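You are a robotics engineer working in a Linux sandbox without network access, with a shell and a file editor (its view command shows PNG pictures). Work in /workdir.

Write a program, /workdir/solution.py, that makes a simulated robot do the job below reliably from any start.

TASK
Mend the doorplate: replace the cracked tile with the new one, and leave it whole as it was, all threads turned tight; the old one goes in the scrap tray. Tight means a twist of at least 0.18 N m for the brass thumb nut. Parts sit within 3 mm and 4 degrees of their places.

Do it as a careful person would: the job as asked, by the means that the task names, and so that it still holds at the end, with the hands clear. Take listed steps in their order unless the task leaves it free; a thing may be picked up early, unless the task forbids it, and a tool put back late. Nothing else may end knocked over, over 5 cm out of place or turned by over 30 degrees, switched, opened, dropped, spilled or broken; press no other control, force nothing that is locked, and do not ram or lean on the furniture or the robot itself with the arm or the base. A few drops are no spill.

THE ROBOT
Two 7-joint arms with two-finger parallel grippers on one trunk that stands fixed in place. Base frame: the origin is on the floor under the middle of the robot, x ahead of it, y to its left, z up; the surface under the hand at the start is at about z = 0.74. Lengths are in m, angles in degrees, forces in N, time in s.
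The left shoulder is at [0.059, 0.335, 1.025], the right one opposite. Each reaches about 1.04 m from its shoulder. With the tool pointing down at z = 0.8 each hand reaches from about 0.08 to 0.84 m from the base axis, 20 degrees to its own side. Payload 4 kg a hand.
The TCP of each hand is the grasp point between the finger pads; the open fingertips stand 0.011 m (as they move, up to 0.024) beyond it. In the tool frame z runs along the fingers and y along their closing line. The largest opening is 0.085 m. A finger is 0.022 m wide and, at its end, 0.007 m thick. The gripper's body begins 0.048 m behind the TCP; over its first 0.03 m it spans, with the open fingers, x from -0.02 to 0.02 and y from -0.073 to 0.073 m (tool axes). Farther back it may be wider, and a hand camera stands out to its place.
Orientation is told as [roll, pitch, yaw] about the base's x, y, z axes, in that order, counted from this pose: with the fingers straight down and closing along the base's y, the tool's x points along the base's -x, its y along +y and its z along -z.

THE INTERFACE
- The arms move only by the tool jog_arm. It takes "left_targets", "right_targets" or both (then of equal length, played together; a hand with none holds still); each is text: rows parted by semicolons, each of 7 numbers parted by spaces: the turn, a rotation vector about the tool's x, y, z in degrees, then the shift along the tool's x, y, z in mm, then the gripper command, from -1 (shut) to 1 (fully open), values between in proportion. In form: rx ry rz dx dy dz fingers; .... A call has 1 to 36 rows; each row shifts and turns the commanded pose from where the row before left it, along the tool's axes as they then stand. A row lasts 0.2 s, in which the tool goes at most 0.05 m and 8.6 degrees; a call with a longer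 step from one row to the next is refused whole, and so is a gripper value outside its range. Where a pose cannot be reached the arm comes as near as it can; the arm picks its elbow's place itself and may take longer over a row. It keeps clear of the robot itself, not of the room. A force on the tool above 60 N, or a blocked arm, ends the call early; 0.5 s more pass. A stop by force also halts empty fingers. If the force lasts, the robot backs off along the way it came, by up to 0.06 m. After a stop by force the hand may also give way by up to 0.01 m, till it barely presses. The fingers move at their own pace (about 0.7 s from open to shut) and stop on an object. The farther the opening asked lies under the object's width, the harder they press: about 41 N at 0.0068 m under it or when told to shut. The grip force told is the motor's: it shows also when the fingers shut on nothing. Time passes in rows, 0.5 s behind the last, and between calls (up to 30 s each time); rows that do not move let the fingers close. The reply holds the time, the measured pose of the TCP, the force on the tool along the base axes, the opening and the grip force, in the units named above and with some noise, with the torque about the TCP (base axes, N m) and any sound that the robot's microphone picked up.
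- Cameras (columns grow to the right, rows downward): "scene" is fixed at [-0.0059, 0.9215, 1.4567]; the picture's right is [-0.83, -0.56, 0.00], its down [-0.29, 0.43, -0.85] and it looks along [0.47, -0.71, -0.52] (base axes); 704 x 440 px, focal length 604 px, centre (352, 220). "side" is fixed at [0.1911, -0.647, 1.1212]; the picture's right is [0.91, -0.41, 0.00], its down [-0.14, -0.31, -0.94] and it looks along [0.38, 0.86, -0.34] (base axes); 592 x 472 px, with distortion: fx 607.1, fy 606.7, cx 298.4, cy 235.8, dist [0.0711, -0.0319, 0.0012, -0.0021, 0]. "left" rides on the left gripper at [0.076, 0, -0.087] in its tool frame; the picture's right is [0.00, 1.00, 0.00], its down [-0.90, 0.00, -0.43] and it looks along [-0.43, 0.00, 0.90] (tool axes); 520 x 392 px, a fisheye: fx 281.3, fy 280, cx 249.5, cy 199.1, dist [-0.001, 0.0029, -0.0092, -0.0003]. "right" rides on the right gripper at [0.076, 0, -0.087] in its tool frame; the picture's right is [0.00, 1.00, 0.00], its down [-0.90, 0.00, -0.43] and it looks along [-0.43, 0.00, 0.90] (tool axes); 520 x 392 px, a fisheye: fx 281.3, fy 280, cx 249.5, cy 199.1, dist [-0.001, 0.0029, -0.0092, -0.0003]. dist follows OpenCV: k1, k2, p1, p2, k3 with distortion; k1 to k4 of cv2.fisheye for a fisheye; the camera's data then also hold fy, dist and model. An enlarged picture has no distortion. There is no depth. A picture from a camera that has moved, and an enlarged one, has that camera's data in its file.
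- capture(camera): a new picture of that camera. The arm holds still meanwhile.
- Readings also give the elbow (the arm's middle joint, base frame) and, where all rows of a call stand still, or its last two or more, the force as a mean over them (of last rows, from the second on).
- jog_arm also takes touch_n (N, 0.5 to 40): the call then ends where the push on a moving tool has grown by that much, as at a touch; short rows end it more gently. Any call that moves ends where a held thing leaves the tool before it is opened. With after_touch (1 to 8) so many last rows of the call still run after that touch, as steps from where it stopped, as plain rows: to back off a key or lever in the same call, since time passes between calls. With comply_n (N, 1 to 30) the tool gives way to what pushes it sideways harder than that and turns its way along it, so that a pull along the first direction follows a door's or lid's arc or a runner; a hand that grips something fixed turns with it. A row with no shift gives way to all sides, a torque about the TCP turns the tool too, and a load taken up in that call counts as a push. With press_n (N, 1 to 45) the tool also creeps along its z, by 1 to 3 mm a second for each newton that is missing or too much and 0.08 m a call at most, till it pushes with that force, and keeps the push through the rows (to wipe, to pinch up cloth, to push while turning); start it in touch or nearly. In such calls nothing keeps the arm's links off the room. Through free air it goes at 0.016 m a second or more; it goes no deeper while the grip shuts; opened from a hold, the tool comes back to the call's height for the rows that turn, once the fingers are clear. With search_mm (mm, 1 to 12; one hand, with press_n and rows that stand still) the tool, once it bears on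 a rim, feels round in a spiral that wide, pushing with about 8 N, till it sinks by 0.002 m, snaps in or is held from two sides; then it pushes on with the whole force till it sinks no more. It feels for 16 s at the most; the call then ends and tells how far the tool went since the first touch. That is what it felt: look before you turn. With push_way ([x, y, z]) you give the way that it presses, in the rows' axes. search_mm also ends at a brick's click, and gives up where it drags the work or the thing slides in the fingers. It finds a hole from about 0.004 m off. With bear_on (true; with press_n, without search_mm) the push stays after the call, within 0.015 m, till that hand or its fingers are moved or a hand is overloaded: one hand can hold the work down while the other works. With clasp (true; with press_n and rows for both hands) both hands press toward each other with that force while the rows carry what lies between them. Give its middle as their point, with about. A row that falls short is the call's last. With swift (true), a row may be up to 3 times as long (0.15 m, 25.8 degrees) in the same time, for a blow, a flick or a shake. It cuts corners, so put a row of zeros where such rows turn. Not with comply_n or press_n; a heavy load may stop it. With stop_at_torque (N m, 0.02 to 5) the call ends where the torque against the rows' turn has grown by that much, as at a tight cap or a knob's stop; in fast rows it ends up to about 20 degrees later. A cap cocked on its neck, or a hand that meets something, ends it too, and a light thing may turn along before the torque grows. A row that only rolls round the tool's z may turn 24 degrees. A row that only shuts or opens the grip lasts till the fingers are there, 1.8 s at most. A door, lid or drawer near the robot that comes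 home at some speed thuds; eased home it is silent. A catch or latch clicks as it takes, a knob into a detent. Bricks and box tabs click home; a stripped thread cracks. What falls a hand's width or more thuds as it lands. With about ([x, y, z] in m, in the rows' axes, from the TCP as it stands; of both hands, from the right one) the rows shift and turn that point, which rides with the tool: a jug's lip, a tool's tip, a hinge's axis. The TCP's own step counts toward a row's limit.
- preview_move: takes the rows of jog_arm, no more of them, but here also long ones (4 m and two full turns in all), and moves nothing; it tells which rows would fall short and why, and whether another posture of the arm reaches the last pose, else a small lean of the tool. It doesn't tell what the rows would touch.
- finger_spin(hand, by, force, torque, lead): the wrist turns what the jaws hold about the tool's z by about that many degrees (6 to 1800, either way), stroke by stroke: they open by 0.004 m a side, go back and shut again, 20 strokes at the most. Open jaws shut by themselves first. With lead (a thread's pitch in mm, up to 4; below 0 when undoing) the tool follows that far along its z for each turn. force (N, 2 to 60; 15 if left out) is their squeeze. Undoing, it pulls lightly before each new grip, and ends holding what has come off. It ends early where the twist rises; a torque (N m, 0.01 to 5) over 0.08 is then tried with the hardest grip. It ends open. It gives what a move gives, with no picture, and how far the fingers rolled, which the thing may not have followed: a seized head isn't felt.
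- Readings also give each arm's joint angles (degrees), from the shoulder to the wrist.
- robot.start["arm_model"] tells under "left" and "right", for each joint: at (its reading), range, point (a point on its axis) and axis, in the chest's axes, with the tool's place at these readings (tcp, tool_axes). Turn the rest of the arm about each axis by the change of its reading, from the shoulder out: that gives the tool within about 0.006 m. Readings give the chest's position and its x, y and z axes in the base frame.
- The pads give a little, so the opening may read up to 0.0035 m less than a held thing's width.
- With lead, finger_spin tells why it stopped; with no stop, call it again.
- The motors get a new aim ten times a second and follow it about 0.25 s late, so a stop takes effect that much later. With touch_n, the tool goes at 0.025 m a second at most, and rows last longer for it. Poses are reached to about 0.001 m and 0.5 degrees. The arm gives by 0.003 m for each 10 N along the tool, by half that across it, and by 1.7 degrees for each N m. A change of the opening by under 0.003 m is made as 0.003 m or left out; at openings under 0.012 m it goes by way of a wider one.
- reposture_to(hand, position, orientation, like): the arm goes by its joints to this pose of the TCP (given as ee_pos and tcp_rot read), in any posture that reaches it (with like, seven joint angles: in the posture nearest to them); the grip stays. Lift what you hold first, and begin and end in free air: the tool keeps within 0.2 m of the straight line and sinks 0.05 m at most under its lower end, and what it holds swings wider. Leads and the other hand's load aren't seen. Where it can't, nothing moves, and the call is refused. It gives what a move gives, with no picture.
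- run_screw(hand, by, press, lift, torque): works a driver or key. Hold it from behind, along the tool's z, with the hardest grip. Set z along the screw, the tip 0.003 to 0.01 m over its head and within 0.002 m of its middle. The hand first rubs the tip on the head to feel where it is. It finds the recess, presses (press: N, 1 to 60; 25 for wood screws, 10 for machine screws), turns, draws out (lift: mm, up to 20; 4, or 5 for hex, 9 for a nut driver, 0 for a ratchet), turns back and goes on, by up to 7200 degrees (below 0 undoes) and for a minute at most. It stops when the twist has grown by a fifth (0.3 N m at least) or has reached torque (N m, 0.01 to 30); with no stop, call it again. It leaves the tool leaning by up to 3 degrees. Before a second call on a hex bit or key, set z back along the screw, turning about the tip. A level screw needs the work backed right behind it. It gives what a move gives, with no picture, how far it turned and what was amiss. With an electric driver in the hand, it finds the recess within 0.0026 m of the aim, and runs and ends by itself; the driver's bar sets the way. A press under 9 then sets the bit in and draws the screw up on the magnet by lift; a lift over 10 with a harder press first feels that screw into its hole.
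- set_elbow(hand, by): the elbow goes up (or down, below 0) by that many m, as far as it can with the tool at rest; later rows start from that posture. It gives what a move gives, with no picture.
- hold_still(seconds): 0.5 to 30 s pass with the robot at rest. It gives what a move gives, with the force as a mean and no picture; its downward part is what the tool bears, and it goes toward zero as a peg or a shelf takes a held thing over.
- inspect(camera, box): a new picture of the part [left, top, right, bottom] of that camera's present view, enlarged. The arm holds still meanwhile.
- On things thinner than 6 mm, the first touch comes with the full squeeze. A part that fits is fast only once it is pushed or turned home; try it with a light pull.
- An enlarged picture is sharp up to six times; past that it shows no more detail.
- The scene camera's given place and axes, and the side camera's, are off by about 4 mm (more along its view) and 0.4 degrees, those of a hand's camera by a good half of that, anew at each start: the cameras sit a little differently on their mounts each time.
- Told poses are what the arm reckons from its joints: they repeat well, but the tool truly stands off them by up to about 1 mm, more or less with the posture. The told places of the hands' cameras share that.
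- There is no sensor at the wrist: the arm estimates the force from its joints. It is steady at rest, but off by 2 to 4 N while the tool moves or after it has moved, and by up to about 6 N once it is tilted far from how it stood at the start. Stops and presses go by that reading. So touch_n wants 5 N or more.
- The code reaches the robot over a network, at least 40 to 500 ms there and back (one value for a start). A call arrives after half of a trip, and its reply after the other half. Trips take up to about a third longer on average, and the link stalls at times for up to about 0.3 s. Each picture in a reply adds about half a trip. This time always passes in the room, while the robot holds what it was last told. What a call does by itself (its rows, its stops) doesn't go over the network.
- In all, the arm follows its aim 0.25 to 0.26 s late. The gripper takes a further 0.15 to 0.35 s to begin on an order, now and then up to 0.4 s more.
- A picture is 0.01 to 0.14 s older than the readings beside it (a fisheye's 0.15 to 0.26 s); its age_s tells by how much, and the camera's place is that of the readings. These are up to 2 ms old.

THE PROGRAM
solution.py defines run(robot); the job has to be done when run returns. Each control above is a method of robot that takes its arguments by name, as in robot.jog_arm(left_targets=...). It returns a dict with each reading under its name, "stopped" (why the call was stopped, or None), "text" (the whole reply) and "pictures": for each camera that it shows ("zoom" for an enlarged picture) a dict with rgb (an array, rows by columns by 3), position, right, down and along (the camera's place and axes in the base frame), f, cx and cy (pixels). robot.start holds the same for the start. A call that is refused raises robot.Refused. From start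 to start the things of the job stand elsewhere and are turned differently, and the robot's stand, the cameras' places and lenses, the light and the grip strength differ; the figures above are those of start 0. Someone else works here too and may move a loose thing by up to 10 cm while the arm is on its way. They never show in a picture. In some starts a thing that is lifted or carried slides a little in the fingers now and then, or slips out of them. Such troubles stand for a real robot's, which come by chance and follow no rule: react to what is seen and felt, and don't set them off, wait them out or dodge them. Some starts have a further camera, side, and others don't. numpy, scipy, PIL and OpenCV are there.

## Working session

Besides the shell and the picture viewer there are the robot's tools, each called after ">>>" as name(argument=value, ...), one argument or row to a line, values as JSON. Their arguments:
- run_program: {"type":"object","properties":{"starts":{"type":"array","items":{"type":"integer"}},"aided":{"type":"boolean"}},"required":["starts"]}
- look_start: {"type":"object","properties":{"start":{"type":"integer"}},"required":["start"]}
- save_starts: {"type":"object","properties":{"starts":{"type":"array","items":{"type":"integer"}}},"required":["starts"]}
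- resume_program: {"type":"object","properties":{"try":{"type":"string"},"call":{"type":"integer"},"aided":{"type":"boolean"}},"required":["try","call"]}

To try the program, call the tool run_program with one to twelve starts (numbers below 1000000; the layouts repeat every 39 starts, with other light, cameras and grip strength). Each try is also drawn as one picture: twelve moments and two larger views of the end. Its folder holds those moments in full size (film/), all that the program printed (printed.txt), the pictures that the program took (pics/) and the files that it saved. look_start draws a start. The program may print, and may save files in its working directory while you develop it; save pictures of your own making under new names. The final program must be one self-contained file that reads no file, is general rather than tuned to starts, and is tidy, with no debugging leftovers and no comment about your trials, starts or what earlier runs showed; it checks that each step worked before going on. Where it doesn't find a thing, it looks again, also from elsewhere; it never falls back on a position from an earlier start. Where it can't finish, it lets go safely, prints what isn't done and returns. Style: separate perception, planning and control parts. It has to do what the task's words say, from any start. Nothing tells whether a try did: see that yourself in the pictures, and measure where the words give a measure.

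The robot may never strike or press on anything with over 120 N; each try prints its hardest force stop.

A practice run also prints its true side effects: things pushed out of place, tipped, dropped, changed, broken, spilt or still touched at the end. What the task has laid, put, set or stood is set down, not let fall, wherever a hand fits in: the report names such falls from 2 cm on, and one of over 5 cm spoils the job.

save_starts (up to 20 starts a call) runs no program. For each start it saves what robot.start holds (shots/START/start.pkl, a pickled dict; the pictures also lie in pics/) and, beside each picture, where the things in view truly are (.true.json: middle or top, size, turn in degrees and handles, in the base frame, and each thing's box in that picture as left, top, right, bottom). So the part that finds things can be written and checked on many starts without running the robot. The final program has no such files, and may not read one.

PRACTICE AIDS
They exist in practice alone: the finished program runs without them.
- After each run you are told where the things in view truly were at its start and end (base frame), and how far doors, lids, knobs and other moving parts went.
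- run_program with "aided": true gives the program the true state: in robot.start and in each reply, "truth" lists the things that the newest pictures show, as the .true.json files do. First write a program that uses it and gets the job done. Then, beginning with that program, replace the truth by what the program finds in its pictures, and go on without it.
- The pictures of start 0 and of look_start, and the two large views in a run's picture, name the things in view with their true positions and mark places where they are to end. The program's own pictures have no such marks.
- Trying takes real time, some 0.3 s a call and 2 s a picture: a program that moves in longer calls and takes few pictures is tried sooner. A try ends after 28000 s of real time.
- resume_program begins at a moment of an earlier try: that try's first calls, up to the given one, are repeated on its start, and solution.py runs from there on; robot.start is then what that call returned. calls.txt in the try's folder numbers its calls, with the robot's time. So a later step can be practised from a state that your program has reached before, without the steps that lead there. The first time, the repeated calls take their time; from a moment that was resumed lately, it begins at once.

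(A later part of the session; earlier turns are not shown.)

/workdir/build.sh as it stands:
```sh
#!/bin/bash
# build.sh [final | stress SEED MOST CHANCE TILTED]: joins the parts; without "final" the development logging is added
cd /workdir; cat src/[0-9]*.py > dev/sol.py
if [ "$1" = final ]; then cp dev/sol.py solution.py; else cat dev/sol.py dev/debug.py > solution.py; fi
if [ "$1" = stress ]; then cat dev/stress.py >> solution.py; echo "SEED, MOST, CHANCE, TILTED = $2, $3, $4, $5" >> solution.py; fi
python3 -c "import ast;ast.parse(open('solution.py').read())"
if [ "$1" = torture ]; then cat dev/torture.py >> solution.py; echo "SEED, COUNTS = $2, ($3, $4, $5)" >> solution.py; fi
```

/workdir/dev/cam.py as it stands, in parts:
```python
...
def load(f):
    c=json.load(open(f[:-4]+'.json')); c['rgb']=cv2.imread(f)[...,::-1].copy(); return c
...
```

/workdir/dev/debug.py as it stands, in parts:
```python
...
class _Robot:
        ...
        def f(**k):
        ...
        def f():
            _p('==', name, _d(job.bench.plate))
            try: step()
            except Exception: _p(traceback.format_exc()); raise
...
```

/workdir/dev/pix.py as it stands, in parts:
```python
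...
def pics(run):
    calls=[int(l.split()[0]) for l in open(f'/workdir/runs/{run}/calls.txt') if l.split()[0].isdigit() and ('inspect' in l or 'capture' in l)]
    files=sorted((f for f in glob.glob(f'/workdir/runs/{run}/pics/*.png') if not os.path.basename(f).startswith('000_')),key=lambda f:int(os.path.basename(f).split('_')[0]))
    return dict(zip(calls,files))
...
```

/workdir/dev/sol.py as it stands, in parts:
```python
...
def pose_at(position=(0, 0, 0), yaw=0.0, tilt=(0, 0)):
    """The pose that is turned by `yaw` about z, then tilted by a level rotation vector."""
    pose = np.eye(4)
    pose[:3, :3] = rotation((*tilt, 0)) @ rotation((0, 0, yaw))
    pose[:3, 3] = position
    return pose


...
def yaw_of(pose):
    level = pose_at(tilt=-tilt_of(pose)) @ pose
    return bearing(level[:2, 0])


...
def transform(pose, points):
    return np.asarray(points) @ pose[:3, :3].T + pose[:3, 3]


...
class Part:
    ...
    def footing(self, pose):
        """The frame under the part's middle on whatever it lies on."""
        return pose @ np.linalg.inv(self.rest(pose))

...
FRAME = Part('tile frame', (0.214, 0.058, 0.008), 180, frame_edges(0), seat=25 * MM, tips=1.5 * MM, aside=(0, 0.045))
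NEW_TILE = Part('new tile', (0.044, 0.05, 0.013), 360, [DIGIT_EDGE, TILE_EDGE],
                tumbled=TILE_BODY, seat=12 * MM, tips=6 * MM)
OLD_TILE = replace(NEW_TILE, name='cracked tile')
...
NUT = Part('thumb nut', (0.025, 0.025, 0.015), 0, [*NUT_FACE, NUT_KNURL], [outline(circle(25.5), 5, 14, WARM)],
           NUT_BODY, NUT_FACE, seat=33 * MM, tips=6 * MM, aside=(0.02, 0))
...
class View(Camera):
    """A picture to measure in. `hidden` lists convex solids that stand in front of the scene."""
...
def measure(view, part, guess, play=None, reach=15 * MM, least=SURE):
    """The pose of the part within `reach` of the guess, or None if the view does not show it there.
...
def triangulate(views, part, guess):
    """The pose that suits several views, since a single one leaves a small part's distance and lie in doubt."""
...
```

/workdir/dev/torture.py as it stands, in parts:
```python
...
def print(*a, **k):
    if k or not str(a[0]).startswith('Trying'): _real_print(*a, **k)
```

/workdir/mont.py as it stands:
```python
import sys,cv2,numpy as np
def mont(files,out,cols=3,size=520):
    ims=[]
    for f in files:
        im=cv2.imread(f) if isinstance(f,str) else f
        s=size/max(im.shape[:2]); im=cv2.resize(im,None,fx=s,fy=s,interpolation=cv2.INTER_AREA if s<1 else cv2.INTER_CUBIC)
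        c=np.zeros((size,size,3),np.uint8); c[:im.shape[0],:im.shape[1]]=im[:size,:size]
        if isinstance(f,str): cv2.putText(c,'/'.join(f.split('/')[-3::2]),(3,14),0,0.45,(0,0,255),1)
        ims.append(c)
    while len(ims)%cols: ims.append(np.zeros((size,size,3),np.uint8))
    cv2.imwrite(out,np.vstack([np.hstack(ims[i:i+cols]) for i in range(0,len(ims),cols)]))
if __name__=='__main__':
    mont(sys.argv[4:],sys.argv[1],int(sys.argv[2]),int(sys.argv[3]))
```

```bash
cd /workdir; cat dev/t11.py; cat dev/ed.py; cat dev/brief.sh; cat dev/torture.py
```

```text
# replays measure() on recorded pictures: run call part x y z yaw
import sys,re,time; sys.path.insert(0,'/workdir/dev')
import sol; from sol import *; from cam import load; from pix import pics
np.set_printoptions(precision=1,suppress=True)
def d(p,part): 
    if p is None: return 'None'
    f=part.footing(p); return 'mid %s low %.1f up%s foot y%.0f t%s'%(transform(p,part.middle)*1000,part.lowest(p)*1000,p[:3,2]*10,yaw_of(f),tilt_of(f))
def mount_of(run):
    m=[l for l in open(f'/workdir/runs/{run}/log.txt') if ' mount ' in l][1].split(' mount ')[1]
    v=[float(x) for x in re.findall(r'-?\d+\.?\d*',m)]; return pose_at(np.array(v[:3])*MM,v[3],v[4:6])
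def draw(v,part,pose,size=380):
    walls=part.tumbled if part.tumbled and pose[2,2]<0.6 else part.outlines
    e=find_edges(v,walls,pose,0.6*MM); m=np.abs(e.misfit(v,pose)); px=v.project(transform(pose,e.points))
    k=size/max(v.rgb.shape[:2]); im=cv2.resize(v.rgb[...,::-1].astype('u1'),None,fx=k,fy=k,interpolation=cv2.INTER_CUBIC)
    noise=np.hypot(max(w.slack for w in walls),0.3*e.scale)
    for p,w,dd in zip(px,e.weight,m):
        c=(0,0,255) if w==0 else (255,0,255) if dd>3*noise else (0,255,255) if w<0.7 else (0,255,0)
        cv2.circle(im,(int((p[0]+.5)*k),int((p[1]+.5)*k)),1,c,-1)
    out=np.zeros((size,size,3),'u1'); out[:im.shape[0],:im.shape[1]]=im; return out
LOG=[]
_fit=sol.fit
def lfit(views,part,guess,*a,**k):
    o=_fit(views,part,guess,*a,**k); LOG.append(o); return o
sol.fit=lfit
def case(file,mount,part,p,y,show=3):
    v=View(load(file),mount); LOG.clear(); t=time.time(); g=pose_at(np.array(p)*MM,y)
    r=measure(v,part,g); print(file[-28:],'%.1fs'%(time.time()-t),d(r,part))
    for o in sorted(LOG,key=lambda o:-o.support)[:show]: print('      %.2f'%o.support,d(o.pose,part))
    return draw(v,part,r if r is not None else max(LOG,key=lambda o:o.support).pose)
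if __name__=='__main__':
    run='016_start17'; M=mount_of(run); P=pics(run)
    ims=[case(P[c],M,NUT,p,0,5) for c,p in ((320,(405,29,739.5)),(329,(401,23,739.5)),(336,(401,23,739.5)),(338,(401,23,755.5)))]
    cv2.imwrite('/workdir/pics/m1.png',np.hstack(ims))
def sub(f,a,b,n=1):
    s=open(f).read(); assert s.count(a)>=1,(f,a); assert n==0 or s.count(a)==1,('many',f,a); open(f,'w').write(s.replace(a,b))
def between(f,a,b,new):
    s=open(f).read(); i=s.index(a); j=s.index(b,i) if b else len(s); open(f,'w').write(s[:i]+new+s[j:])
H='src/00_head.py';P='src/10_parts.py'; Q='src/20_perception.py'; L='src/30_planning.py'; C='src/40_control.py'; J='src/50_job.py'; D='dev/debug.py'
#!/bin/bash
# brief.sh RUN [from [to]]: the log without the fits
grep -v "      fit\|      match\|^ *File\|^    [a-z~^ ]\|  turn \|MEASURE F" /workdir/runs/$1/log.txt | awk -v a=${2:-0} -v b=${3:-99999} '{c=substr($2,2)+0} c>=a && c<=b' | sed 's/(right hand): the held.*//; s/(left hand): the held.*//; s/ t\[-0\.  0\.\]//; s/up\[ 0\.  0\. 10\.\]//; s/  */ /g' | cut -c1-170


# ---------------- development only: repeated drops on and near the plate ----------------
_T = {'n': 0}
def _things():
    t = _S.get('truth') or []
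    return t['things'] if isinstance(t, dict) else t
def _save_views(o, views, part, guess):
    _T['n'] += 1
    pickle.dump(dict(calls=_S['calls'], mount=views[0].mount, clear=[np.packbits(v.clear) for v in views], part=part.name, guess=guess, out=o,
                     truth=_things(), pics=[{**v.picture, 'rgb': cv2.imencode('.png', v.picture['rgb'])[1]} for v in views]), open('tri%02d.pkl' % _T['n'], 'wb'))
    return '  TRI %d from %s%s' % (_T['n'], _pp(part, guess), _truth(part, guess))
_wrap(None, 'triangulate', _save_views)
def _torture(job, part, seat, count, spread):
    bench, handler, hand = job.bench, job.handler, job.hand
    rng = np.random.default_rng(int(abs(bench.robot.start['pictures']['scene']['position'][0]) * 1e5) + SEED + len(part.name))
    for k in range(count):
        state = {'dropped': False}; t0 = _S['t']
        def deliver():
            if state['dropped']: return handler.park(hand, hand)
            place = bench.plate @ seat
            way = hand.part_pose[:3, 3] - place[:3, 3]; way = heading(bearing(way) + rng.uniform(-40, 40))
            target = place[:2, 3] + way * rng.uniform(*spread)
            yaw = yaw_of(turned_like(part, place, hand.part_pose)) if part.symmetry else yaw_of(hand.part_pose)
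            yaw += rng.uniform(-15, 15)
            before = pose_at([*(target + way * 0.015), bench.z], yaw)
            handler.carry_over(hand, before)
            shut = hand.opening; pose = hand.part_pose; hand.part = None; hand.opening = hand.width + 0.012
            speed = rng.uniform(0, 0.015)
            hand.send([hand.row_to(moved(hand.aim, (*(-way * speed), 0))) for _ in range(3)]); hand.set_opening(shut)
            state['dropped'] = True
            _p('FORCED DROP', part.name, _d(pose))
            raise Slipped(f'the {part.name} was dropped for practice', pose)
        handler.bring(part, hand, deliver, lambda pose: state['dropped'] and not leans(pose) and pose[2, 3] < bench.z + 4 * MM)
        bench.approach_plate(hand, backed_off(job.easiest(FRAME.seat_at(0) @ plain_grasp(FRAME).hand), 0.08))
        _p('DONE DROP %s in %.0f s' % (part.name, _S['t'] - t0), ' '.join('%s:z%.0f/t%s' % (x['name'][:8].replace(' ', ''), x['centre'][2] * 1000, x.get('tilt')) for x in _things() if 'centre' in x and any(w in x['name'] for w in ('tile frame', 'number', 'nut', 'new', 'cracked'))))
def _torture_steps(job):
    _S['job'] = job
    steps = _steps(job); (left, right) = job.nuts
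    out = steps[:3] + [('nut drops', lambda: _torture(job, left, job.nuts[left], COUNTS[0], (0.0, 0.06)))]
    if any(COUNTS[1:]):
        out += steps[3:5] + [('frame drops', lambda: _torture(job, FRAME, FRAME.seat_at(0), COUNTS[1], (0.0, 0.08)))]
        out += steps[5:6] + [('tile drops', lambda: _torture(job, NEW_TILE, job.pocket, COUNTS[2], (0.0, 0.08)))]
    def one(name, step):
        def f():
            _p('==', name, _d(job.bench.plate))
            try: step()
            except Exception: _p(traceback.format_exc()); raise
        return name, f
    return [one(*s) for s in out]
Job.steps = _torture_steps
_real_print = print
def print(*a, **k):
    if k or not str(a[0]).startswith('Trying'): _real_print(*a, **k)
```

```bash
cd /workdir; cat dev/debug.py; cat dev/stress.py; ls dev; ls runs/027_start18 | head -30; ls runs/027_start18/pics | tail -30
```

```text
# ---------------- development logging (not part of the final file) ----------------
import pickle, traceback, time as _time
np.set_printoptions(precision=1, suppress=True, linewidth=200)
_LOG = open('log.txt', 'w', buffering=1)
_S = {'t': 0, 'calls': 0, 'pics': [], 'depth': 0}
def _p(*a): print('%6.1f c%d' % (_S['t'], _S['calls']), *a, file=_LOG)
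def _d(p): return 'None' if p is None else '%s y%.1f t%s' % (p[:3, 3] * 1000, yaw_of(p), tilt_of(p))
def _pp(part, p): return 'mid %s low %.1f up%s foot %s' % (transform(p, part.middle) * 1000, part.lowest(p) * 1000, p[:3, 2] * 10, _d(part.footing(p)).split('] ', 1)[1])
def _truth(part, p):
    try:
        t = _S.get('truth') or []
        t = t['things'] if isinstance(t, dict) else t
        t = [x for x in t if part.name.split()[-1] in x['name'].split()[-1] and 'centre' in x]
        if not t: return ''
        m = transform(p, part.middle); x = min(t, key=lambda x: np.linalg.norm(x['centre'] - m))
        return '   TRUTH %s err %s tilt %s' % (x['name'][:7], (m - x['centre']) * 1000, x.get('tilt'))
    except Exception as e: return ' ?%r' % e
def _j(h): return 'j%s' % np.round(h.reading[h.side + '_joint angles']).astype(int)
class _Robot:
    def __init__(s, r): s.r = r; s.start = r.start; s.Refused = r.Refused
    def __getattr__(s, n):
        def f(**k):
            try: out = getattr(s.r, n)(**k)
            except s.r.Refused as e: _p('REFUSED', n, k, e); raise
            _S['calls'] += 1; _S['t'] = out.get('time_s', _S['t'])
            if out.get('stopped') and 'as much as was asked' not in out['stopped']: _p('   stopped:', out['stopped'][:200])
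            for side, sign in SIDES.items():
                if side + '_elbow' in out and sign * out[side + '_elbow'][1] > 0.475: _p('   ELBOW', side, n, np.array(out[side + '_elbow']) * 1000)
            if n == 'set_elbow': _S['tucks'] = _S.get('tucks', 0) + 1
            if out.get('pictures') and 'truth' in out: _S['truth'] = out['truth']
            for key in out:
                if 'sound' in key or 'heard' in key: _p('   SOUND', key, out[key])
            return out
        return f
def _wrap(owner, name, say):
    old = getattr(owner, name) if owner else globals()[name]
    def new(*a, **k):
        out = old(*a, **k); text = say(out, *a, **k)
        if text: _p(text)
        return out
    setattr(owner, name, new) if owner else globals().__setitem__(name, new)
_wrap(None, 'fit', lambda o, views, part, guess, *a, **k: (a[0] is not TUMBLED and (o.support > 0.4 or a[0] is not LOOSE)) and '      fit %s %.2f %s d%s' % (part.name, o.support, _d(o.pose), (o.pose[:3, 3] - guess[:3, 3]) * 1000) + (' mount %s' % _d(o.mount) if k.get('calibrate') else ''))
_wrap(None, 'measure', lambda o, view, part, *a, **k: '    MEASURE FAILED %s' % part.name if o is None else None)
_wrap(None, 'match', lambda o, view, part, c, reach, *a, **k: reach > 0.02 and '      match %s r%.2f %s' % (part.name, reach, ' '.join('%.2f%s' % (s, p[:2, 3] * 1000) for s, p in o)))
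_wrap(Planner, 'grasp', lambda o, pl, wanted, pose, *a: '  GRASP %s %s steps %d effort %.1f awk %.1f twist %.0f w%.0f hand %s' % (pl.part.name, o[0], o[1].steps, o[1].effort, pl.awkwardness(*o, pose), twist_of(o[0], pose @ o[1].hand), o[1].width * 1000, _d(pose @ o[1].hand)))
_wrap(Planner, 'parking', lambda o, pl, side, g, *a: '  parking %s hand %s' % (_pp(pl.part, o), _d(o @ g.hand)))
_wrap(Bench, 'see', lambda o, b, h, part, *a, **k: '  see %s %s%s' % (part.name, _pp(part, o), _truth(part, o)))
_wrap(Hand, 'rest', lambda o, h: '  rest %s %s' % (h.side, _j(h)))
_wrap(Handler, 'recover', lambda o, j, h, part, t: '  RECOVERED from: %s' % t)
_wrap(Hand, 'feel', lambda o, h, goal, *a: '  feel %s short %.1f xy%s F%s w%.1f %s' % (h.side, o * 1000, (h.pose[:2, 3] - goal[:2, 3]) * 1000, np.array(h.reading[h.side + '_ft_force']), h.width * 1000, ('touch ' if h.reading['stopped'] else '') + _j(h)))
_wrap(Hand, 'shut_on', lambda o, h, part, g: '  shut %s w%.1f f%.0f %s' % (part.name, h.width * 1000, h.reading[h.side + '_gripper_force'], _d(h.pose)))
_wrap(Hand, 'wiggle', lambda o, h, r: '  WIGGLE z%.1f' % (h.pose[2, 3] * 1000))
_wrap(None, 'turn_nut', lambda o, h, angle, *a, **k: '  turn %.0f yaw %.0f w%.1f z%.1f F%s T%.2f j7 %.0f' % (angle, h.yaw, h.width * 1000, h.pose[2, 3] * 1000, np.array(h.reading[h.side + '_ft_force']), h.reading[h.side + '_ft_torque'][2], h.reading[h.side + '_joint angles'][6]))
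_wrap(Handler, 'see_hold', lambda o, j, h, *a: '  hold %s' % _d(h.hold))
_wrap(Job, 'feel_height', lambda o, j: '  level %.1f' % (j.bench.z * 1000))
_wrap(Job, 'slide_plate', lambda o, j, g: '  SLID to %s' % _d(j.bench.plate))
_wrap(None, 'tighten', lambda o, h: '  TIGHTEN %.2f opened T%.2f' % (o, h.torque))
_wrap(Job, 'study_plate', lambda o, j: cv2.imwrite('table.png', j.bench.table.free[::-1, ::-1].astype('u1') * 255) and None)
_blocked = Blocked.__init__
def _say_blocked(s, m): Trouble.__init__(s, m); _p('BLOCKED', m, *[(_j(h), _d(h.pose), 'aim', _d(h.aim)) for h in _S['job'].bench.hands.values() if h.side in m])
Blocked.__init__ = _say_blocked
_steps = Job.steps
def _logged(job):
    _S['job'] = job
    def one(name, step):
        def f():
            _p('==', name, _d(job.bench.plate))
            try: step()
            except Exception: _p(traceback.format_exc()); raise
        return name, f
    return [one(*s) for s in _steps(job)]
Job.steps = _logged
_run = run
def run(robot):
    t = _time.time(); _run(_Robot(robot)); _p('end'); print('sim %.0f s, real %.0f s, tucks %d' % (_S['t'], _time.time() - t, _S.get('tucks', 0)))


# ---------------- development only: forced drops, to practise the recovery ----------------
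_send = Hand.send
_D = {'n': 0}
def _dropping(h, rows, **stops):
    if 'rng' not in _D: _D['rng'] = np.random.default_rng(int(abs(h.robot.start['pictures']['scene']['position'][0]) * 1e5) + SEED)
    rng, bench = _D['rng'], _S['job'].bench
    carried = h.part and not stops and len(rows) >= 3 and not leans(h.pose) and gap(h.aim, h.pose) > 0.03
    if not carried or _D['n'] >= MOST or rng.random() > CHANCE or _D.get('busy'):
        return _send(h, rows, **stops)
    _D['n'] += 1; _D['busy'] = True
    part, k, shut = h.part, int(rng.integers(0, len(rows))), h.opening
    tilt = rng.random() < TILTED and part is not FRAME
    side = f'{h.side}_targets'
    wide = ' %.3f' % min(2 * (h.width + 0.012) / FULL_OPENING - 1, 1)
    if tilt:
        h.reading = h.robot.jog_arm(**{side: ';'.join(rows[:k + 1])}); h.aim, h.yaw = h.pose, h.measured_yaw()
        pose = h.part_pose; back = raised(h.aim, 0.015)
        way = heading(bearing(back[:3, 3] - shoulder(h.side)) + 90)
        h.move(raised(back, 0.02)); h.move(moved(raised(back, 0.02), 0, (*(-way * rng.uniform(50, 80)), 0)))
        h.part = None; h.set_opening(h.width + 0.012); h.wait(); h.rest(); h.move(raised(back, 0.02))
    else:
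        rows = rows[:k] + [r.rsplit(' ', 1)[0] + wide for r in rows[k:k + 3]]
        h.reading = h.robot.jog_arm(**{side: ';'.join(rows)}); h.wait()
        h.aim, h.yaw, pose, h.part = h.pose, h.measured_yaw(), h.part_pose, None
    h.set_opening(shut)
    _D['busy'] = False
    _p('FORCED DROP', part.name, 'tilted' if tilt else '', _d(pose))
    raise Slipped(f'the {part.name} was dropped for practice', pose)
Hand.send = _dropping
brief.sh
cam.py
ctl.py
debug.py
ed.py
laystat.py
meas1.py
pix.py
probe_base.py
sol.py
stress.py
t1.py
t10.py
t11.py
t12.py
t13.py
t14.py
t15.py
t16.py
t2.py
t20.py
t21.py
t22.py
t23.py
t24.py
t25.py
t26.py
t27.py
t3.py
t30.py
t4.py
t5.py
t6.py
t7.py
t8.py
t9.py
torture.py
calls.txt
film
film.png
log.txt
pics
printed.txt
solution.py
tri01.pkl
tri02.pkl
tri03.pkl
tri04.pkl
tri05.pkl
964_zoom.json
964_zoom.png
966_zoom.json
966_zoom.png
968_zoom.json
968_zoom.png
970_zoom.json
970_zoom.png
976_right.json
976_right.png
978_zoom.json
978_zoom.png
980_zoom.json
980_zoom.png
982_zoom.json
982_zoom.png
984_zoom.json
984_zoom.png
987_right.json
987_right.png
989_zoom.json
989_zoom.png
991_zoom.json
991_zoom.png
993_zoom.json
993_zoom.png
995_zoom.json
995_zoom.png
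998_right.json
998_right.png
```

```bash
cd /workdir; dev/brief.sh 027_start18 715 800 | head -50; python3 dev/pix.py 027_start18 724 726 728 730 761 771; cat dev/pix.py
```

```text
1445.6 c715 feel right short 0.6 xy[-0.2 0.2] F[ 1. -0.7 0.3] w60.8 j[ 5 63 -19 57 19 63 62]
1447.6 c716 shut new tile w50.0 f30 [ 687.8 -191.1 767.4] y-95.3 t[-0.2 0.2]
1455.5 c720 FORCED DROP new tile [ 615. -167.9 793.4] y-80.8 t[-0.2 -0. ]
import sys,glob,re,os
def pics(run):
    calls=[int(l.split()[0]) for l in open(f'/workdir/runs/{run}/calls.txt') if l.split()[0].isdigit() and ('inspect' in l or 'capture' in l)]
    files=sorted((f for f in glob.glob(f'/workdir/runs/{run}/pics/*.png') if not os.path.basename(f).startswith('000_')),key=lambda f:int(os.path.basename(f).split('_')[0]))
    return dict(zip(calls,files))
if __name__=='__main__':
    p=pics(sys.argv[1]); print(' '.join(p[int(c)] for c in sys.argv[2:]))Traceback (most recent call last):
  File "/workdir/dev/pix.py", line 7, in <module>
    p=pics(sys.argv[1]); print(' '.join(p[int(c)] for c in sys.argv[2:]))
                               ~~~~~~~~^^^^^^^^^^^^^^^^^^^^^^^^^^^^^^^^^
  File "/workdir/dev/pix.py", line 7, in <genexpr>
    p=pics(sys.argv[1]); print(' '.join(p[int(c)] for c in sys.argv[2:]))
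                                        ~^^^^^^^^
KeyError: 726
```

```bash
cd /workdir; awk '{c=substr($2,2)+0} c>=720 && c<=800' runs/027_start18/log.txt | cut -c1-200 | head -70; python3 -c "
import sys; sys.path.insert(0,'dev')
from pix import pics
p=pics('027_start18')
print({k:v.split('/')[-1] for k,v in p.items() if 720<=k<=830})"
```

```text
1455.5 c720 FORCED DROP new tile [ 615.  -167.9  793.4] y-80.8 t[-0.2 -0. ]
1459.5 c724       fit new tile 0.01 [ 616.6 -168.8  739.7] y-84.5 t[-0.  0.] d[ 1.6 -0.9  0. ]
1459.5 c724       fit new tile 0.03 [ 620.  -170.8  761.7] y-82.1 t[-89.1 -12.4] d[ 0.3 -0.2  0. ]
1459.5 c724     MEASURE FAILED new tile
1464.3 c727       fit new tile 0.01 [ 616.2 -167.8  739.7] y-76.3 t[-0. -0.] d[1.1 0.1 0. ]
1464.3 c727       fit new tile 0.13 [ 615.7 -165.1  761.7] y85.8 t[89.8 -6.5] d[ 1.5 -3.3 -0. ]
1464.3 c727     MEASURE FAILED new tile
1466.9 c729       match new tile r0.20 0.59[ 577.9 -183.6] 0.54[585.  -79.3] 0.32[ 572.2 -159.3]
1466.9 c729       match new tile r0.20 0.58[ 575.  -179.3] 0.56[583.6 -80.8] 0.34[ 575.  -140.8]
1466.9 c729       match new tile r0.20 0.48[ 573.6 -175. ] 0.45[582.2 -83.6] 0.40[ 576.4 -137.9]
1469.4 c731       fit new tile 0.36 [ 578.5 -184.7  739.9] y-94.2 t[-0.1 -0. ] d[ 0.7 -1.1  0.2]
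1469.4 c731       fit new tile 0.49 [ 576.2 -181.6  749.4] y-94.5 t[-6.4  1.8] d[-1.7  0.6  9.6]
1469.4 c731       fit new tile 0.55 [ 576.3 -179.5  765.1] y-95.5 t[93.4 -7.6] d[ 0.8 -2.6  3.2]
1469.4 c731       fit new tile 1.00 [ 577.2 -180.8  760.8] y16.2 t[ 134.4 -110.8] d[1.3 3.8 8.3]
1469.4 c731       fit new tile 0.51 [ 576.2 -181.8  761.8] y-94.2 t[89.8 -6.7] d[-0.4 -1.4  0. ]
1469.4 c731     MEASURE FAILED new tile
1472.0 c733       fit new tile 0.34 [ 576.1 -179.4  754. ] y-94.2 t[-0.   0.1] d[ 1.1 -0.1 -1.7]
1472.0 c733       fit new tile 0.53 [ 576.9 -180.7  749.6] y-93.5 t[ 5.2 -2.4] d[ 0.5 -1.3 -6.1]
1472.0 c733       fit new tile 0.53 [ 576.9 -180.6  749.6] y-93.5 t[ 5.2 -2.4] d[ 1.9 -1.3 -6.1]
1472.0 c733       fit new tile 0.45 [ 576.4 -180.5  750.3] y-94.1 t[16.2 -1.4] d[ -0.2  -7.9 -17.3]
1472.0 c733       fit new tile 0.44 [ 576.2 -182.8  750.7] y-94.3 t[-3.2  1.2] d[  4.6  -5.3 -19.5]
1472.0 c733       fit new tile 0.53 [ 576.5 -176.   776.4] y-95.4 t[90.7 -7.2] d[-0.1 -0.3 -1.4]
1472.0 c733       fit new tile 0.53 [ 575.5 -188.9  776.1] y-93.7 t[-88.7   7.1] d[-0.2 -0.3 -1.7]
1472.0 c733       fit new tile 0.85 [ 576.  -184.5  761.5] y84.0 t[-163.2   14.5] d[ 0.2 -2.7 -5.9]
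1472.0 c733       fit new tile 0.51 [ 575.7 -188.7  777.7] y-94.3 t[-89.8   6.7] d[ 0.3 -0.3 -0. ]
1472.0 c733     MEASURE FAILED new tile
1474.7 c735       fit new tile 0.34 [583.5 -81.5 753.8] y85.6 t[-0.  -0.1] d[-0.1 -0.7 -2. ]
1474.7 c735       fit new tile 0.40 [583.8 -81.9 750.6] y85.8 t[ 1.4 -0.1] d[  0.1  -2.8 -17. ]
1474.7 c735       fit new tile 0.72 [583.8 -82.1 763.4] y120.1 t[-40.1 175. ] d[ 0.4  0.8 -3.7]
1474.7 c735       fit new tile 0.35 [583.4 -82.6 753.7] y85.7 t[ 0.  -0.1] d[ 0.3  0.2 -2. ]
1474.7 c735     MEASURE FAILED new tile
1477.4 c737       fit new tile 0.31 [586.3 -79.4 739.9] y-94.3 t[ 0. -0.] d[ 1.3 -0.1  0.2]
1477.4 c737       fit new tile 0.45 [585.4 -81.9 747.3] y83.7 t[-12.   -4.5] d[ 0.4 -4.1  7.6]
1477.4 c737       fit new tile 0.45 [583.9 -81.8 750. ] y-94.1 t[0.9 0.9] d[-1.2 -2.5 10.3]
1477.4 c737       fit new tile 0.51 [583.9 -81.5 749. ] y85.7 t[0.5 2.4] d[ 5.3 -0.6 -4.7]
1477.4 c737       fit new tile 0.42 [585.4 -82.2 748.1] y82.8 t[-17.4  -4.9] d[ 2.5  1.5 -4.5]
1477.4 c737       fit new tile 0.76 [583.8 -81.9 762.9] y112.0 t[-27.4 177. ] d[-0.4 -2.   8.8]
1477.4 c737       fit new tile 0.39 [584.2 -80.  741.8] y85.7 t[-0.1 -0. ] d[-1.1  0.1  2.1]
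1477.4 c737     MEASURE FAILED new tile
1484.2 c740       fit new tile 0.00 [ 614.  -166.6  739.7] y-78.9 t[-0.  0.] d[-1.   1.3  0. ]
1484.2 c740       fit new tile 0.03 [ 612.9 -158.1  739.7] y-68.8 t[-0.  0.] d[ 1.4  4.  -0. ]
1484.2 c740     MEASURE FAILED new tile
1487.0 c742       match new tile r0.20 0.55[ 566.4 -182.2] 0.51[576.4 -76.5] 0.38[ 679.3 -159.3]
1487.0 c742       match new tile r0.20 0.53[ 576.4 -179.3] 0.45[583.6 -80.8] 0.31[ 585.  -142.2]
1487.0 c742       match new tile r0.20 0.43[ 585.  -177.9] 0.38[593.6 -83.6] 0.29[ 590.7 -140.8]
1489.4 c744       fit new tile 0.51 [ 569.1 -183.   741.5] y85.8 t[-0.   0.2] d[ 2.6 -0.9  1.8]
1489.4 c744       fit new tile 0.49 [ 570.2 -182.6  743.8] y85.6 t[0.1 0.9] d[ 2.3 -0.4  4. ]
1489.4 c744       fit new tile 0.49 [ 570.2 -182.6  743.8] y85.6 t[0.1 0.9] d[ 0.5 -1.4 -9.8]
1489.4 c744       fit new tile 0.47 [ 565.  -180.9  764.2] y83.1 t[ 0.7 91.2] d[-0.6  1.3 -0.5]
1489.4 c744       fit new tile 0.48 [ 578.  -181.   763.9] y96.1 t[ -0.6 -88.8] d[-0.6  2.2 -0.8]
1489.4 c744       fit new tile 0.85 [ 566.4 -182.2  755.5] y66.4 t[ 39.3 165.2] d[1.  0.7 1.9]
1489.4 c744       fit new tile 0.51 [ 569.1 -183.   741.5] y85.8 t[-0.   0.2] d[0.8 0.3 1.8]
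1489.4 c744     MEASURE FAILED new tile
1492.1 c746       fit new tile 0.22 [ 575.2 -180.2  754.6] y-93.8 t[-0.   0.1] d[-1.3 -0.8 -1.1]
1492.1 c746       fit new tile 0.53 [ 569.7 -182.7  742.9] y-94.7 t[1.2 1.6] d[ -6.7  -2.  -12.8]
1492.1 c746       fit new tile 0.53 [ 569.7 -182.7  742.9] y-94.7 t[1.2 1.6] d[ -6.7  -3.4 -12.8]
1492.1 c746       fit new tile 0.43 [ 588.  -179.9  780. ] y-84.1 t[ -0.8 -88.2] d[-0.7  2.2 -0.7]
1492.1 c746       fit new tile 0.46 [ 574.6 -179.8  779.4] y-97.2 t[ 0.1 91.4] d[-1.2  1.3 -1.3]
1492.1 c746       fit new tile 0.99 [ 570.3 -182.5  756.9] y159.8 t[150.8  97.3] d[ -5.1  -2.1 -11.5]
1492.1 c746       fit new tile 0.20 [ 575.2 -180.2  754.8] y-93.7 t[-0.   0.1] d[-1.3  0.4 -0.9]
1492.1 c746     MEASURE FAILED new tile
1494.8 c748       fit new tile 0.39 [576.2 -78.8 740.2] y85.6 t[-0.  0.] d[-0.2 -2.4  0.5]
1494.8 c748       fit new tile 0.51 [577.2 -79.5 742.1] y86.6 t[-1.9  3.8] d[ 0.8 -1.6  2.3]
1494.8 c748       fit new tile 0.51 [577.2 -79.5 742.1] y86.6 t[-1.9  3.8] d[ 0.8 -3.   2.3]
1494.8 c748       fit new tile 0.51 [577.2 -79.5 742.1] y86.7 t[-2.   3.9] d[ -0.5   1.5 -11.4]
1494.8 c748       fit new tile 0.43 [574.4 -80.8 765.2] y88.2 t[14.5 88.2] d[ 0.5 -1.7  0.4]
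1494.8 c748       fit new tile 0.44 [587.2 -83.  765.3] y73.0 t[-14.8 -89.5] d[ 0.4 -2.7  0.5]
1494.8 c748       fit new tile 0.83 [573.6 -79.  753.3] y102.8 t[-11.  170.7] d[-3.2 -0.  -0. ]
1494.8 c748       fit new tile 0.39 [576.2 -78.8 740.2] y85.6 t[-0.  0.] d[-0.3 -0.2  0.5]
1494.8 c748     MEASURE FAILED new tile
{724: '784_zoom.png', 727: '787_zoom.png', 729: '789_right.png', 731: '791_zoom.png', 733: '793_zoom.png', 735: '795_zoom.png', 737: '797_zoom.png', 740: '800_zoom.png', 742: '802_right.png', 744: '804_zoom.png', 746: '806_zoom.png', 748: '808_zoom.png', 750: '810_zoom.png', 753: '813_zoom.png', 755: '815_right.png', 757: '817_zoom.png', 759: '819_zoom.png', 761: '821_zoom.png', 763: '823_zoom.png', 765: '825_right.png', 767: '828_zoom.png', 769: '830_zoom.png', 771: '832_zoom.png', 773: '834_zoom.png', 774: '835_scene.png', 775: '836_zoom.png', 776: '837_zoom.png', 777: '838_zoom.png', 778: '839_zoom.png', 779: '840_side.png', 780: '841_zoom.png', 781: '842_zoom.png', 782: '843_zoom.png', 784: '845_left.png', 787: '848_right.png', 789: '850_zoom.png', 791: '852_zoom.png', 793: '854_zoom.png', 795: '856_zoom.png', 798: '859_right.png', 800: '861_zoom.png', 802: '863_zoom.png', 804: '865_zoom.png', 806: '867_zoom.png', 809: '870_zoom.png', 812: '873_zoom.png', 815: '876_zoom.png', 817: '878_right.png', 819: '881_zoom.png', 821: '883_zoom.png', 823: '885_zoom.png', 825: '887_zoom.png', 828: '890_zoom.png', 830: '892_right.png'}
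```

```bash
cd /workdir; R=runs/027_start18/pics; python3 mont.py pics/m1.png 3 480 $R/789_right.png $R/802_right.png $R/815_right.png $R/821_zoom.png $R/832_zoom.png $R/835_scene.png; awk '{c=substr($2,2)+0} c>=755 && c<=772' runs/027_start18/log.txt | grep match | cut -c1-200
```

```text
1506.6 c755       match new tile r0.20 0.43[ 573.6 -175. ] 0.37[ 680.7 -157.9] 0.26[ 416.4 -190.8]
1506.6 c755       match new tile r0.20 0.42[ 575.  -180.8] 0.27[ 423.6 -136.5] 0.26[ 677.9 -165. ]
1506.6 c755       match new tile r0.20 0.34[ 576.4 -185. ] 0.29[ 456.4 -200.8] 0.27[ 582.2 -156.5]
1519.8 c765       match new tile r0.55 0.43[ 572.9 -175.7] 0.35[ 681.4 -158.6] 0.33[ 925.7 -161.4]
1519.8 c765       match new tile r0.55 0.43[ 575.7 -180. ] 0.29[ 901.4 -172.9] 0.28[ 674.3 -157.1]
1519.8 c765       match new tile r0.55 0.34[ 577.1 -184.3] 0.29[ 455.7 -200. ] 0.28[ 878.6 -177.1]
```

View /workdir/pics/m1.png

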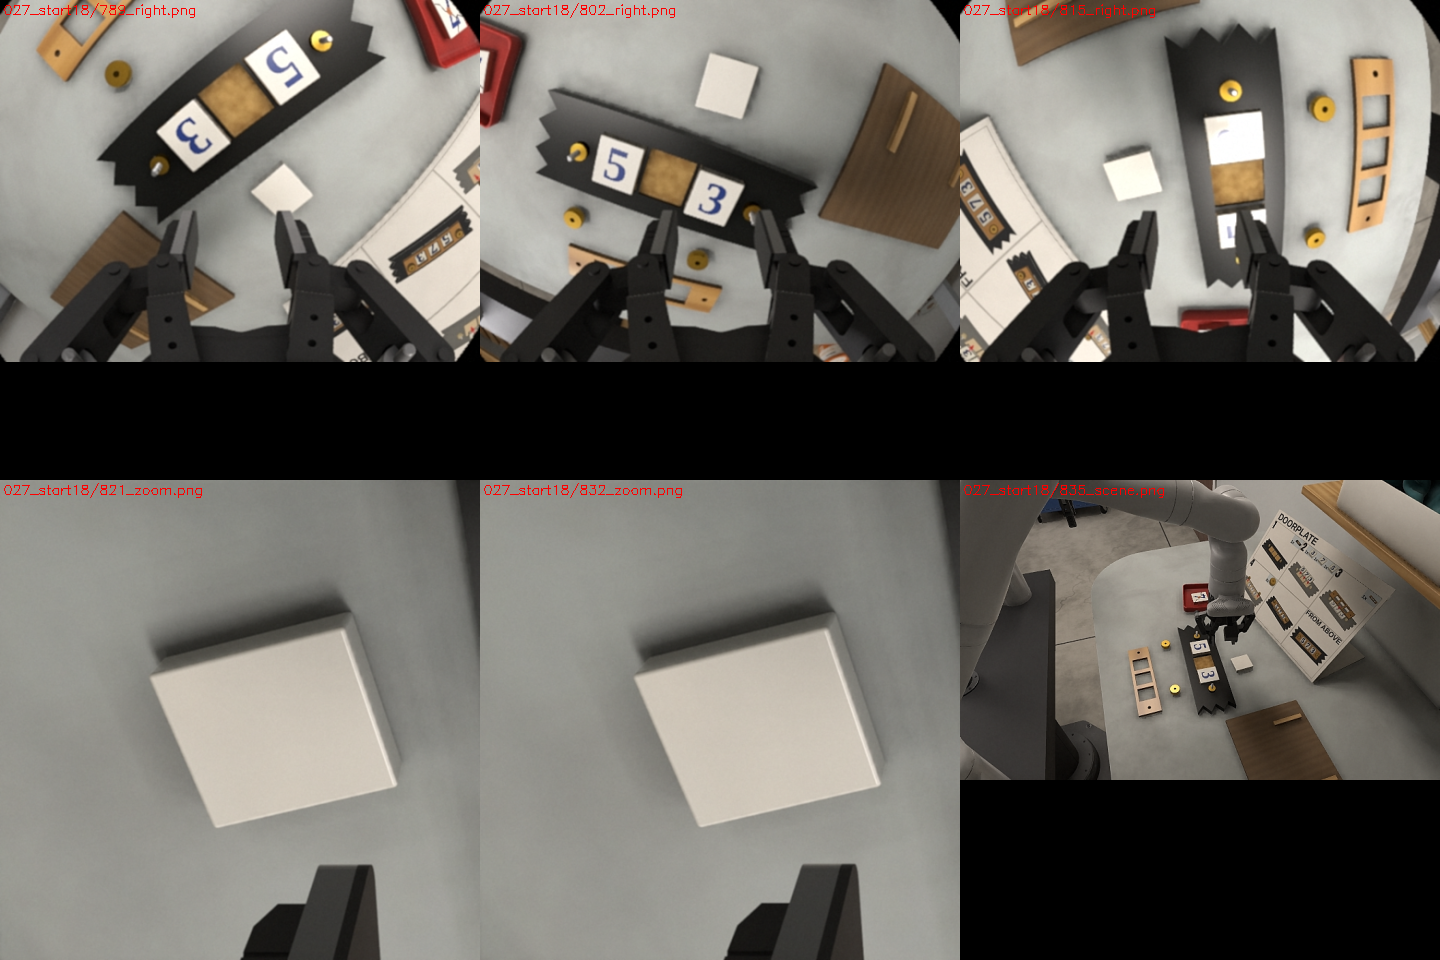

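```bash
cd /workdir; head -30 dev/t2[3-7].py | cut -c1-220; ls runs/*/tri*.pkl | wc -l; nproc
```

```text
==> dev/t23.py <==
from t15 import *
from t20 import handpose
C=[x for x in cases('nut') if not x[0].startswith('016')]
np.set_printoptions(precision=2)
E=replace(NUT,outlines=NUT_FACE+[outline(circle(25.3),5.2,14.4,EITHER,slack_mm=0.2)])
R=[]
for run,c,f,M,p,b,h,nm in C:
    v=View(load(f),M); H=handpose(f)
    for s in gripper_solids(H,0.024): v.hide(s)
    g=pose_at(p[:3,3],yaw_of(p)); g=moved(g,(v.eye-g[:3,3])*(-b*MM)/(v.eye-g[:3,3])[2])
    r=[]
    for part in (NUT,E):
        o=fit([v],part,g,HELD); l=np.linalg.inv(H)@o.pose
        r+=[l[0,3]*1e3,l[1,3]*1e3,(o.pose[2,3]-g[2,3])*1e3,tilt_of(l)[1],o.support]
    R.append(r)
R=np.array(R); print(len(R)); print(np.median(R,0)); print(R.std(0)); D=R[:,5:]-R[:,:5]; print('diff',np.median(D,0),D.std(0),np.abs(D).max(0))
idx=np.argsort(-np.abs(D[:,0]))[:4]; ims=[[],[]]
for i in idx:
    run,c,f,M,p,b,h,nm=C[i]; print(run,c,R[i])
    v=View(load(f),M); H=handpose(f)
    for s in gripper_solids(H,0.024): v.hide(s)
    g=pose_at(p[:3,3],yaw_of(p)); g=moved(g,(v.eye-g[:3,3])*(-b*MM)/(v.eye-g[:3,3])[2])
    for k,part in enumerate((NUT,E)):
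        o=fit([v],part,g,HELD); K=1600; im=draw(v,part,o.pose,K); x,y=(v.project(transform(o.pose,part.middle))*K/max(v.rgb.shape[:2])).astype(int)
        im=np.pad(im,((200,200),(200,200),(0,0))); ims[k].append(im[y:y+400,x:x+400])
cv2.imwrite('/tmp/m.png',np.vstack([np.hstack(r) for r in ims]))

==> dev/t24.py <==
import re,glob,sys,numpy as np
A=[];IDLE=[]
for f in sorted(glob.glob(sys.argv[1] if len(sys.argv)>1 else 'runs/0[12][790]_*/log.txt')):
    run=f.split('/')[1]; seqs=[];cur=None
    for l in open(f):
        if '== doing up' in l or '== screwing' in l: cur=[];seqs.append(cur)
        m=re.search(r'turn (-\d+) yaw (\S+) w(\S+) z(\S+) F\[(.*?)\] T(\S+)',l)
        if m and cur is not None: cur.append((float(m[1]),float(m[3]),float(m[4]),float(m[5].split()[2]),float(m[6])))
    for s in seqs:
        if not s: continue
        s=np.array(s); fine=s[s[:,0]>=-15]; far=s[s[:,0]<-15]
        if not len(fine): continue
        w0=fine[0,1]; a=-np.cumsum(fine[:,0]); k=np.flatnonzero(fine[:,1]>w0+0.15); k=k[0] if len(k) else len(fine)
        print(run[2:3],run[9:],'far%.0f'%far[:,0].sum(),'w0 %.1f'%w0,'F%.0f'%fine[0,3],'idle %.2f'%np.r_[far[:,4],fine[:max(k-2,0),4]].mean(),'at %3.0f'%a[min(k,len(a)-1)],' '.join('%.1f/%.2f'%(x[1]-w0,x[4]) for x in fin
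        IDLE+=list(far[:,4])+list(fine[:max(k-2,0),4])
        for x in fine[:k+5]: A.append((x[1]-w0,x[4]))
A=np.array(A); print('idle',np.mean(IDLE),np.std(IDLE))
for lo,hi in ((.15,.5),(.5,.85),(.85,1.25),(1.25,1.6),(1.6,2.5)):
    t=A[(A[:,0]>lo)&(A[:,0]<=hi),1]; print(lo,hi,len(t),t.mean().round(2) if len(t) else '',t.std().round(2) if len(t) else '')

==> dev/t25.py <==
from t11 import *
def truthcase(run,calls,p):
    M=mount_of(run); P=pics(run)
    for c in calls:
        v=View(load(P[c]),M); t=time.time(); r=measure(v,NUT,pose_at(np.array(p)*MM)); print(run,c,d(r,NUT),'%.1fs'%(time.time()-t))
truthcase('024_start22',[480,483],(464,-124,739.8))
truthcase('024_start6',[628,636,639],(384,152,739.8))
truthcase('024_start24',[143,146,149,156],(656,-203,740))

==> dev/t26.py <==
import glob
from t11 import *
S=[]
for log in sorted(glob.glob('/workdir/runs/02[0-4]_*/log.txt')):
    run=log.split('/')[-2]
    try: M=mount_of(run); P=pics(run)
    except Exception: continue
    for l in open(log):
        m=re.match(r'\s*[\d.]+ c(\d+)\s+see \w+ thumb nut mid \[(.*?)\].*err \[(.*?)\] tilt (\d+)',l)
        if not m or int(m[1]) not in P or m[4] not in('0','180'): continue
        mid=np.array(m[2].split(),float); err=np.array(m[3].split(),float)
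        if np.abs(err).max()>2.5: continue
        v=View(load(P[int(m[1])]),M)
        S.append((fit([v],COLLAR,pose_at(mid*MM-NUT.middle),KNOWN,2*MM).support,int(m[4]),run,m[1]))
u=np.array([s[0] for s in S if s[1]==0]); print(len(u),np.percentile(u,[50,90,99,100])*100)
print(sorted([s for s in S if s[1]==0])[-6:]); print([s for s in S if s[1]==180])

==> dev/t27.py <==
from t11 import *
ims=[]
for run,c,p in (('024_start22',480,(464,-125,747.3)),('024_start6',628,(384,152,747.3)),('024_start6',636,(384,152,747.3)),('024_start19',368,None),('024_start5',395,None),('024_start1',113,None),('024_start19',474,None)
    M=mount_of(run); P=pics(run); v=View(load(P[c]),M)
    if p is None:
        l=[l for l in open(f'/workdir/runs/{run}/log.txt') if f' c{c} ' in l and ' see ' in l][0]; p=np.array(re.search(r'mid \[(.*?)\]',l)[1].split(),float)
    g=pose_at(np.array(p)*MM-NUT.middle)
    r=[]
    for D in (16,16.5,17,17.5,18,18.5,19):
        r.append(fit([v],replace(COLLAR,outlines=[outline(circle(D),15,15,EITHER)]),g,KNOWN,2*MM).support)
    print(run,c,np.round(np.array(r)*100))
    o=fit([v],COLLAR,g,KNOWN,2*MM); K=1000; im=draw(v,COLLAR,o.pose,K); x,y=(v.project(transform(o.pose,NUT.middle))*K/max(v.rgb.shape[:2])).astype(int)
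    ims.append(cv2.getRectSubPix(im,(340,340),(float(x),float(y))))
cv2.imwrite('/tmp/m.png',np.vstack([np.hstack(ims[:4]),np.hstack(ims[4:])]))
199
2
```

```bash
cd /workdir; ./build.sh; cat > dev/t31.py <<'EOF'
# replays triangulate() and measure() on the saved sets of views: t31.py KIND
import sys,glob,pickle,time; sys.path.insert(0,'/workdir/dev')
import sol; from sol import *
from multiprocessing import Pool
np.set_printoptions(precision=1,suppress=True)
def loadtri(f):
    D=pickle.load(open(f,'rb')); vs=[]
    for p,c in zip(D['pics'],D['clear']):
        v=View({**p,'rgb':cv2.imdecode(p['rgb'],1)},D['mount']); v.clear=np.unpackbits(c)[:v.clear.size].reshape(v.clear.shape); vs.append(v)
    part=NUT if 'nut' in D['part'] else OLD_TILE if 'crack' in D['part'] else NEW_TILE if 'tile' in D['part'] and 'frame' not in D['part'] else FRAME
    key='nut' if part is NUT else 'tile'
    t=[x for x in D['truth'] if key in x['name'].split()[-1] and 'centre' in x]
    m=transform(D['out'],part.middle); x=min(t,key=lambda x:np.linalg.norm(x['centre']-m)) if t else None
    return D,vs,part,x
def tilt(p): return np.degrees(np.arccos(np.clip(p[2,2],-1,1)))
def one(f):
    D,vs,part,x=loadtri(f)
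    if x is None or part is FRAME or (part is NUT)!=(sys.argv[1]=='nut'): return None
    out=triangulate(vs,part,D['guess']); e=(transform(out,part.middle)-x['centre'])*1000
    e0=(transform(D['out'],part.middle)-x['centre'])*1000
    s=''
    if part is not NUT:
        g=pose_at([*x['centre'][:2],0.7398],yaw_of(part.footing(D['out'])))
        for v in vs:
            r=measure(v,part,g); s+='  None' if r is None else '  %.0f/%.0f'%(np.linalg.norm(transform(r,part.middle)-x['centre'])*1000,tilt(r)-x.get('tilt',0))
    bad=np.linalg.norm(e)>3 or abs(tilt(out)-x.get('tilt',0))>12
    return bad,'%s %s %s z%.0f tilt %s -> %.0f err %s (was %s %.0f) %s'%('BAD' if bad else '   ',f[5:-4],x['name'][:8],x['centre'][2]*1000,x.get('tilt'),tilt(out),e,e0,tilt(D['out']),s)
if __name__=='__main__':
    cv2.setNumThreads(1)
    with Pool(2) as P: R=[r for r in P.map(one,sorted(glob.glob('runs/*/tri*.pkl')),1) if r]
    for b,s in R:
        if b or sys.argv[1]!='nut': print(s)
    print(len(R),'bad',sum(b for b,_ in R))
EOF
export OMP_NUM_THREADS=1 OPENBLAS_NUM_THREADS=1; time python3 dev/t31.py tile
```

```text
BAD 027_start16/tri10 new tile z767 tilt 166 -> 86 err [-353.9 -193.5   10.7] (was [-353.9 -193.5   10.7] 86)   None  None  None
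    027_start16/tri11 new tile z767 tilt 166 -> 165 err [-0.5  0.9  0.5] (was [-0.5  0.9  0.5] 165)   3/-0  2/-2  13/9
    027_start16/tri12 new tile z767 tilt 166 -> 163 err [-0.6  0.5  1.1] (was [-0.6  0.5  1.1] 163)   2/-0  None  6/12
    027_start18/tri05 new tile z758 tilt 0 -> 1 err [-0.2 -1.3  1.6] (was [-0.2 -1.3  1.6] 1)   6/1  3/1  1/0
    027_start8/tri06 new tile z768 tilt 18 -> 17 err [0.2 0.5 0.7] (was [0.2 0.5 0.7] 17)   2/-1  1/-1  1/-0
    027_start8/tri07 new tile z746 tilt 180 -> 177 err [-0.1  0.5  0.2] (was [-0.1  0.5  0.2] 177)   1/-0  12/-3  1/-0
    027_start8/tri08 new tile z746 tilt 180 -> 174 err [-0.8 -1.3  0.9] (was [-0.8 -1.3  0.9] 174)   14/-2  9/-9  2/-0
    027_start8/tri09 new tile z746 tilt 180 -> 176 err [-0.9 -1.   0.6] (was [-0.9 -1.   0.6] 176)   14/-2  9/-9  2/-0
8 bad 1
real	0m15.503s
user	0m28.681s
sys	0m0.673s
```

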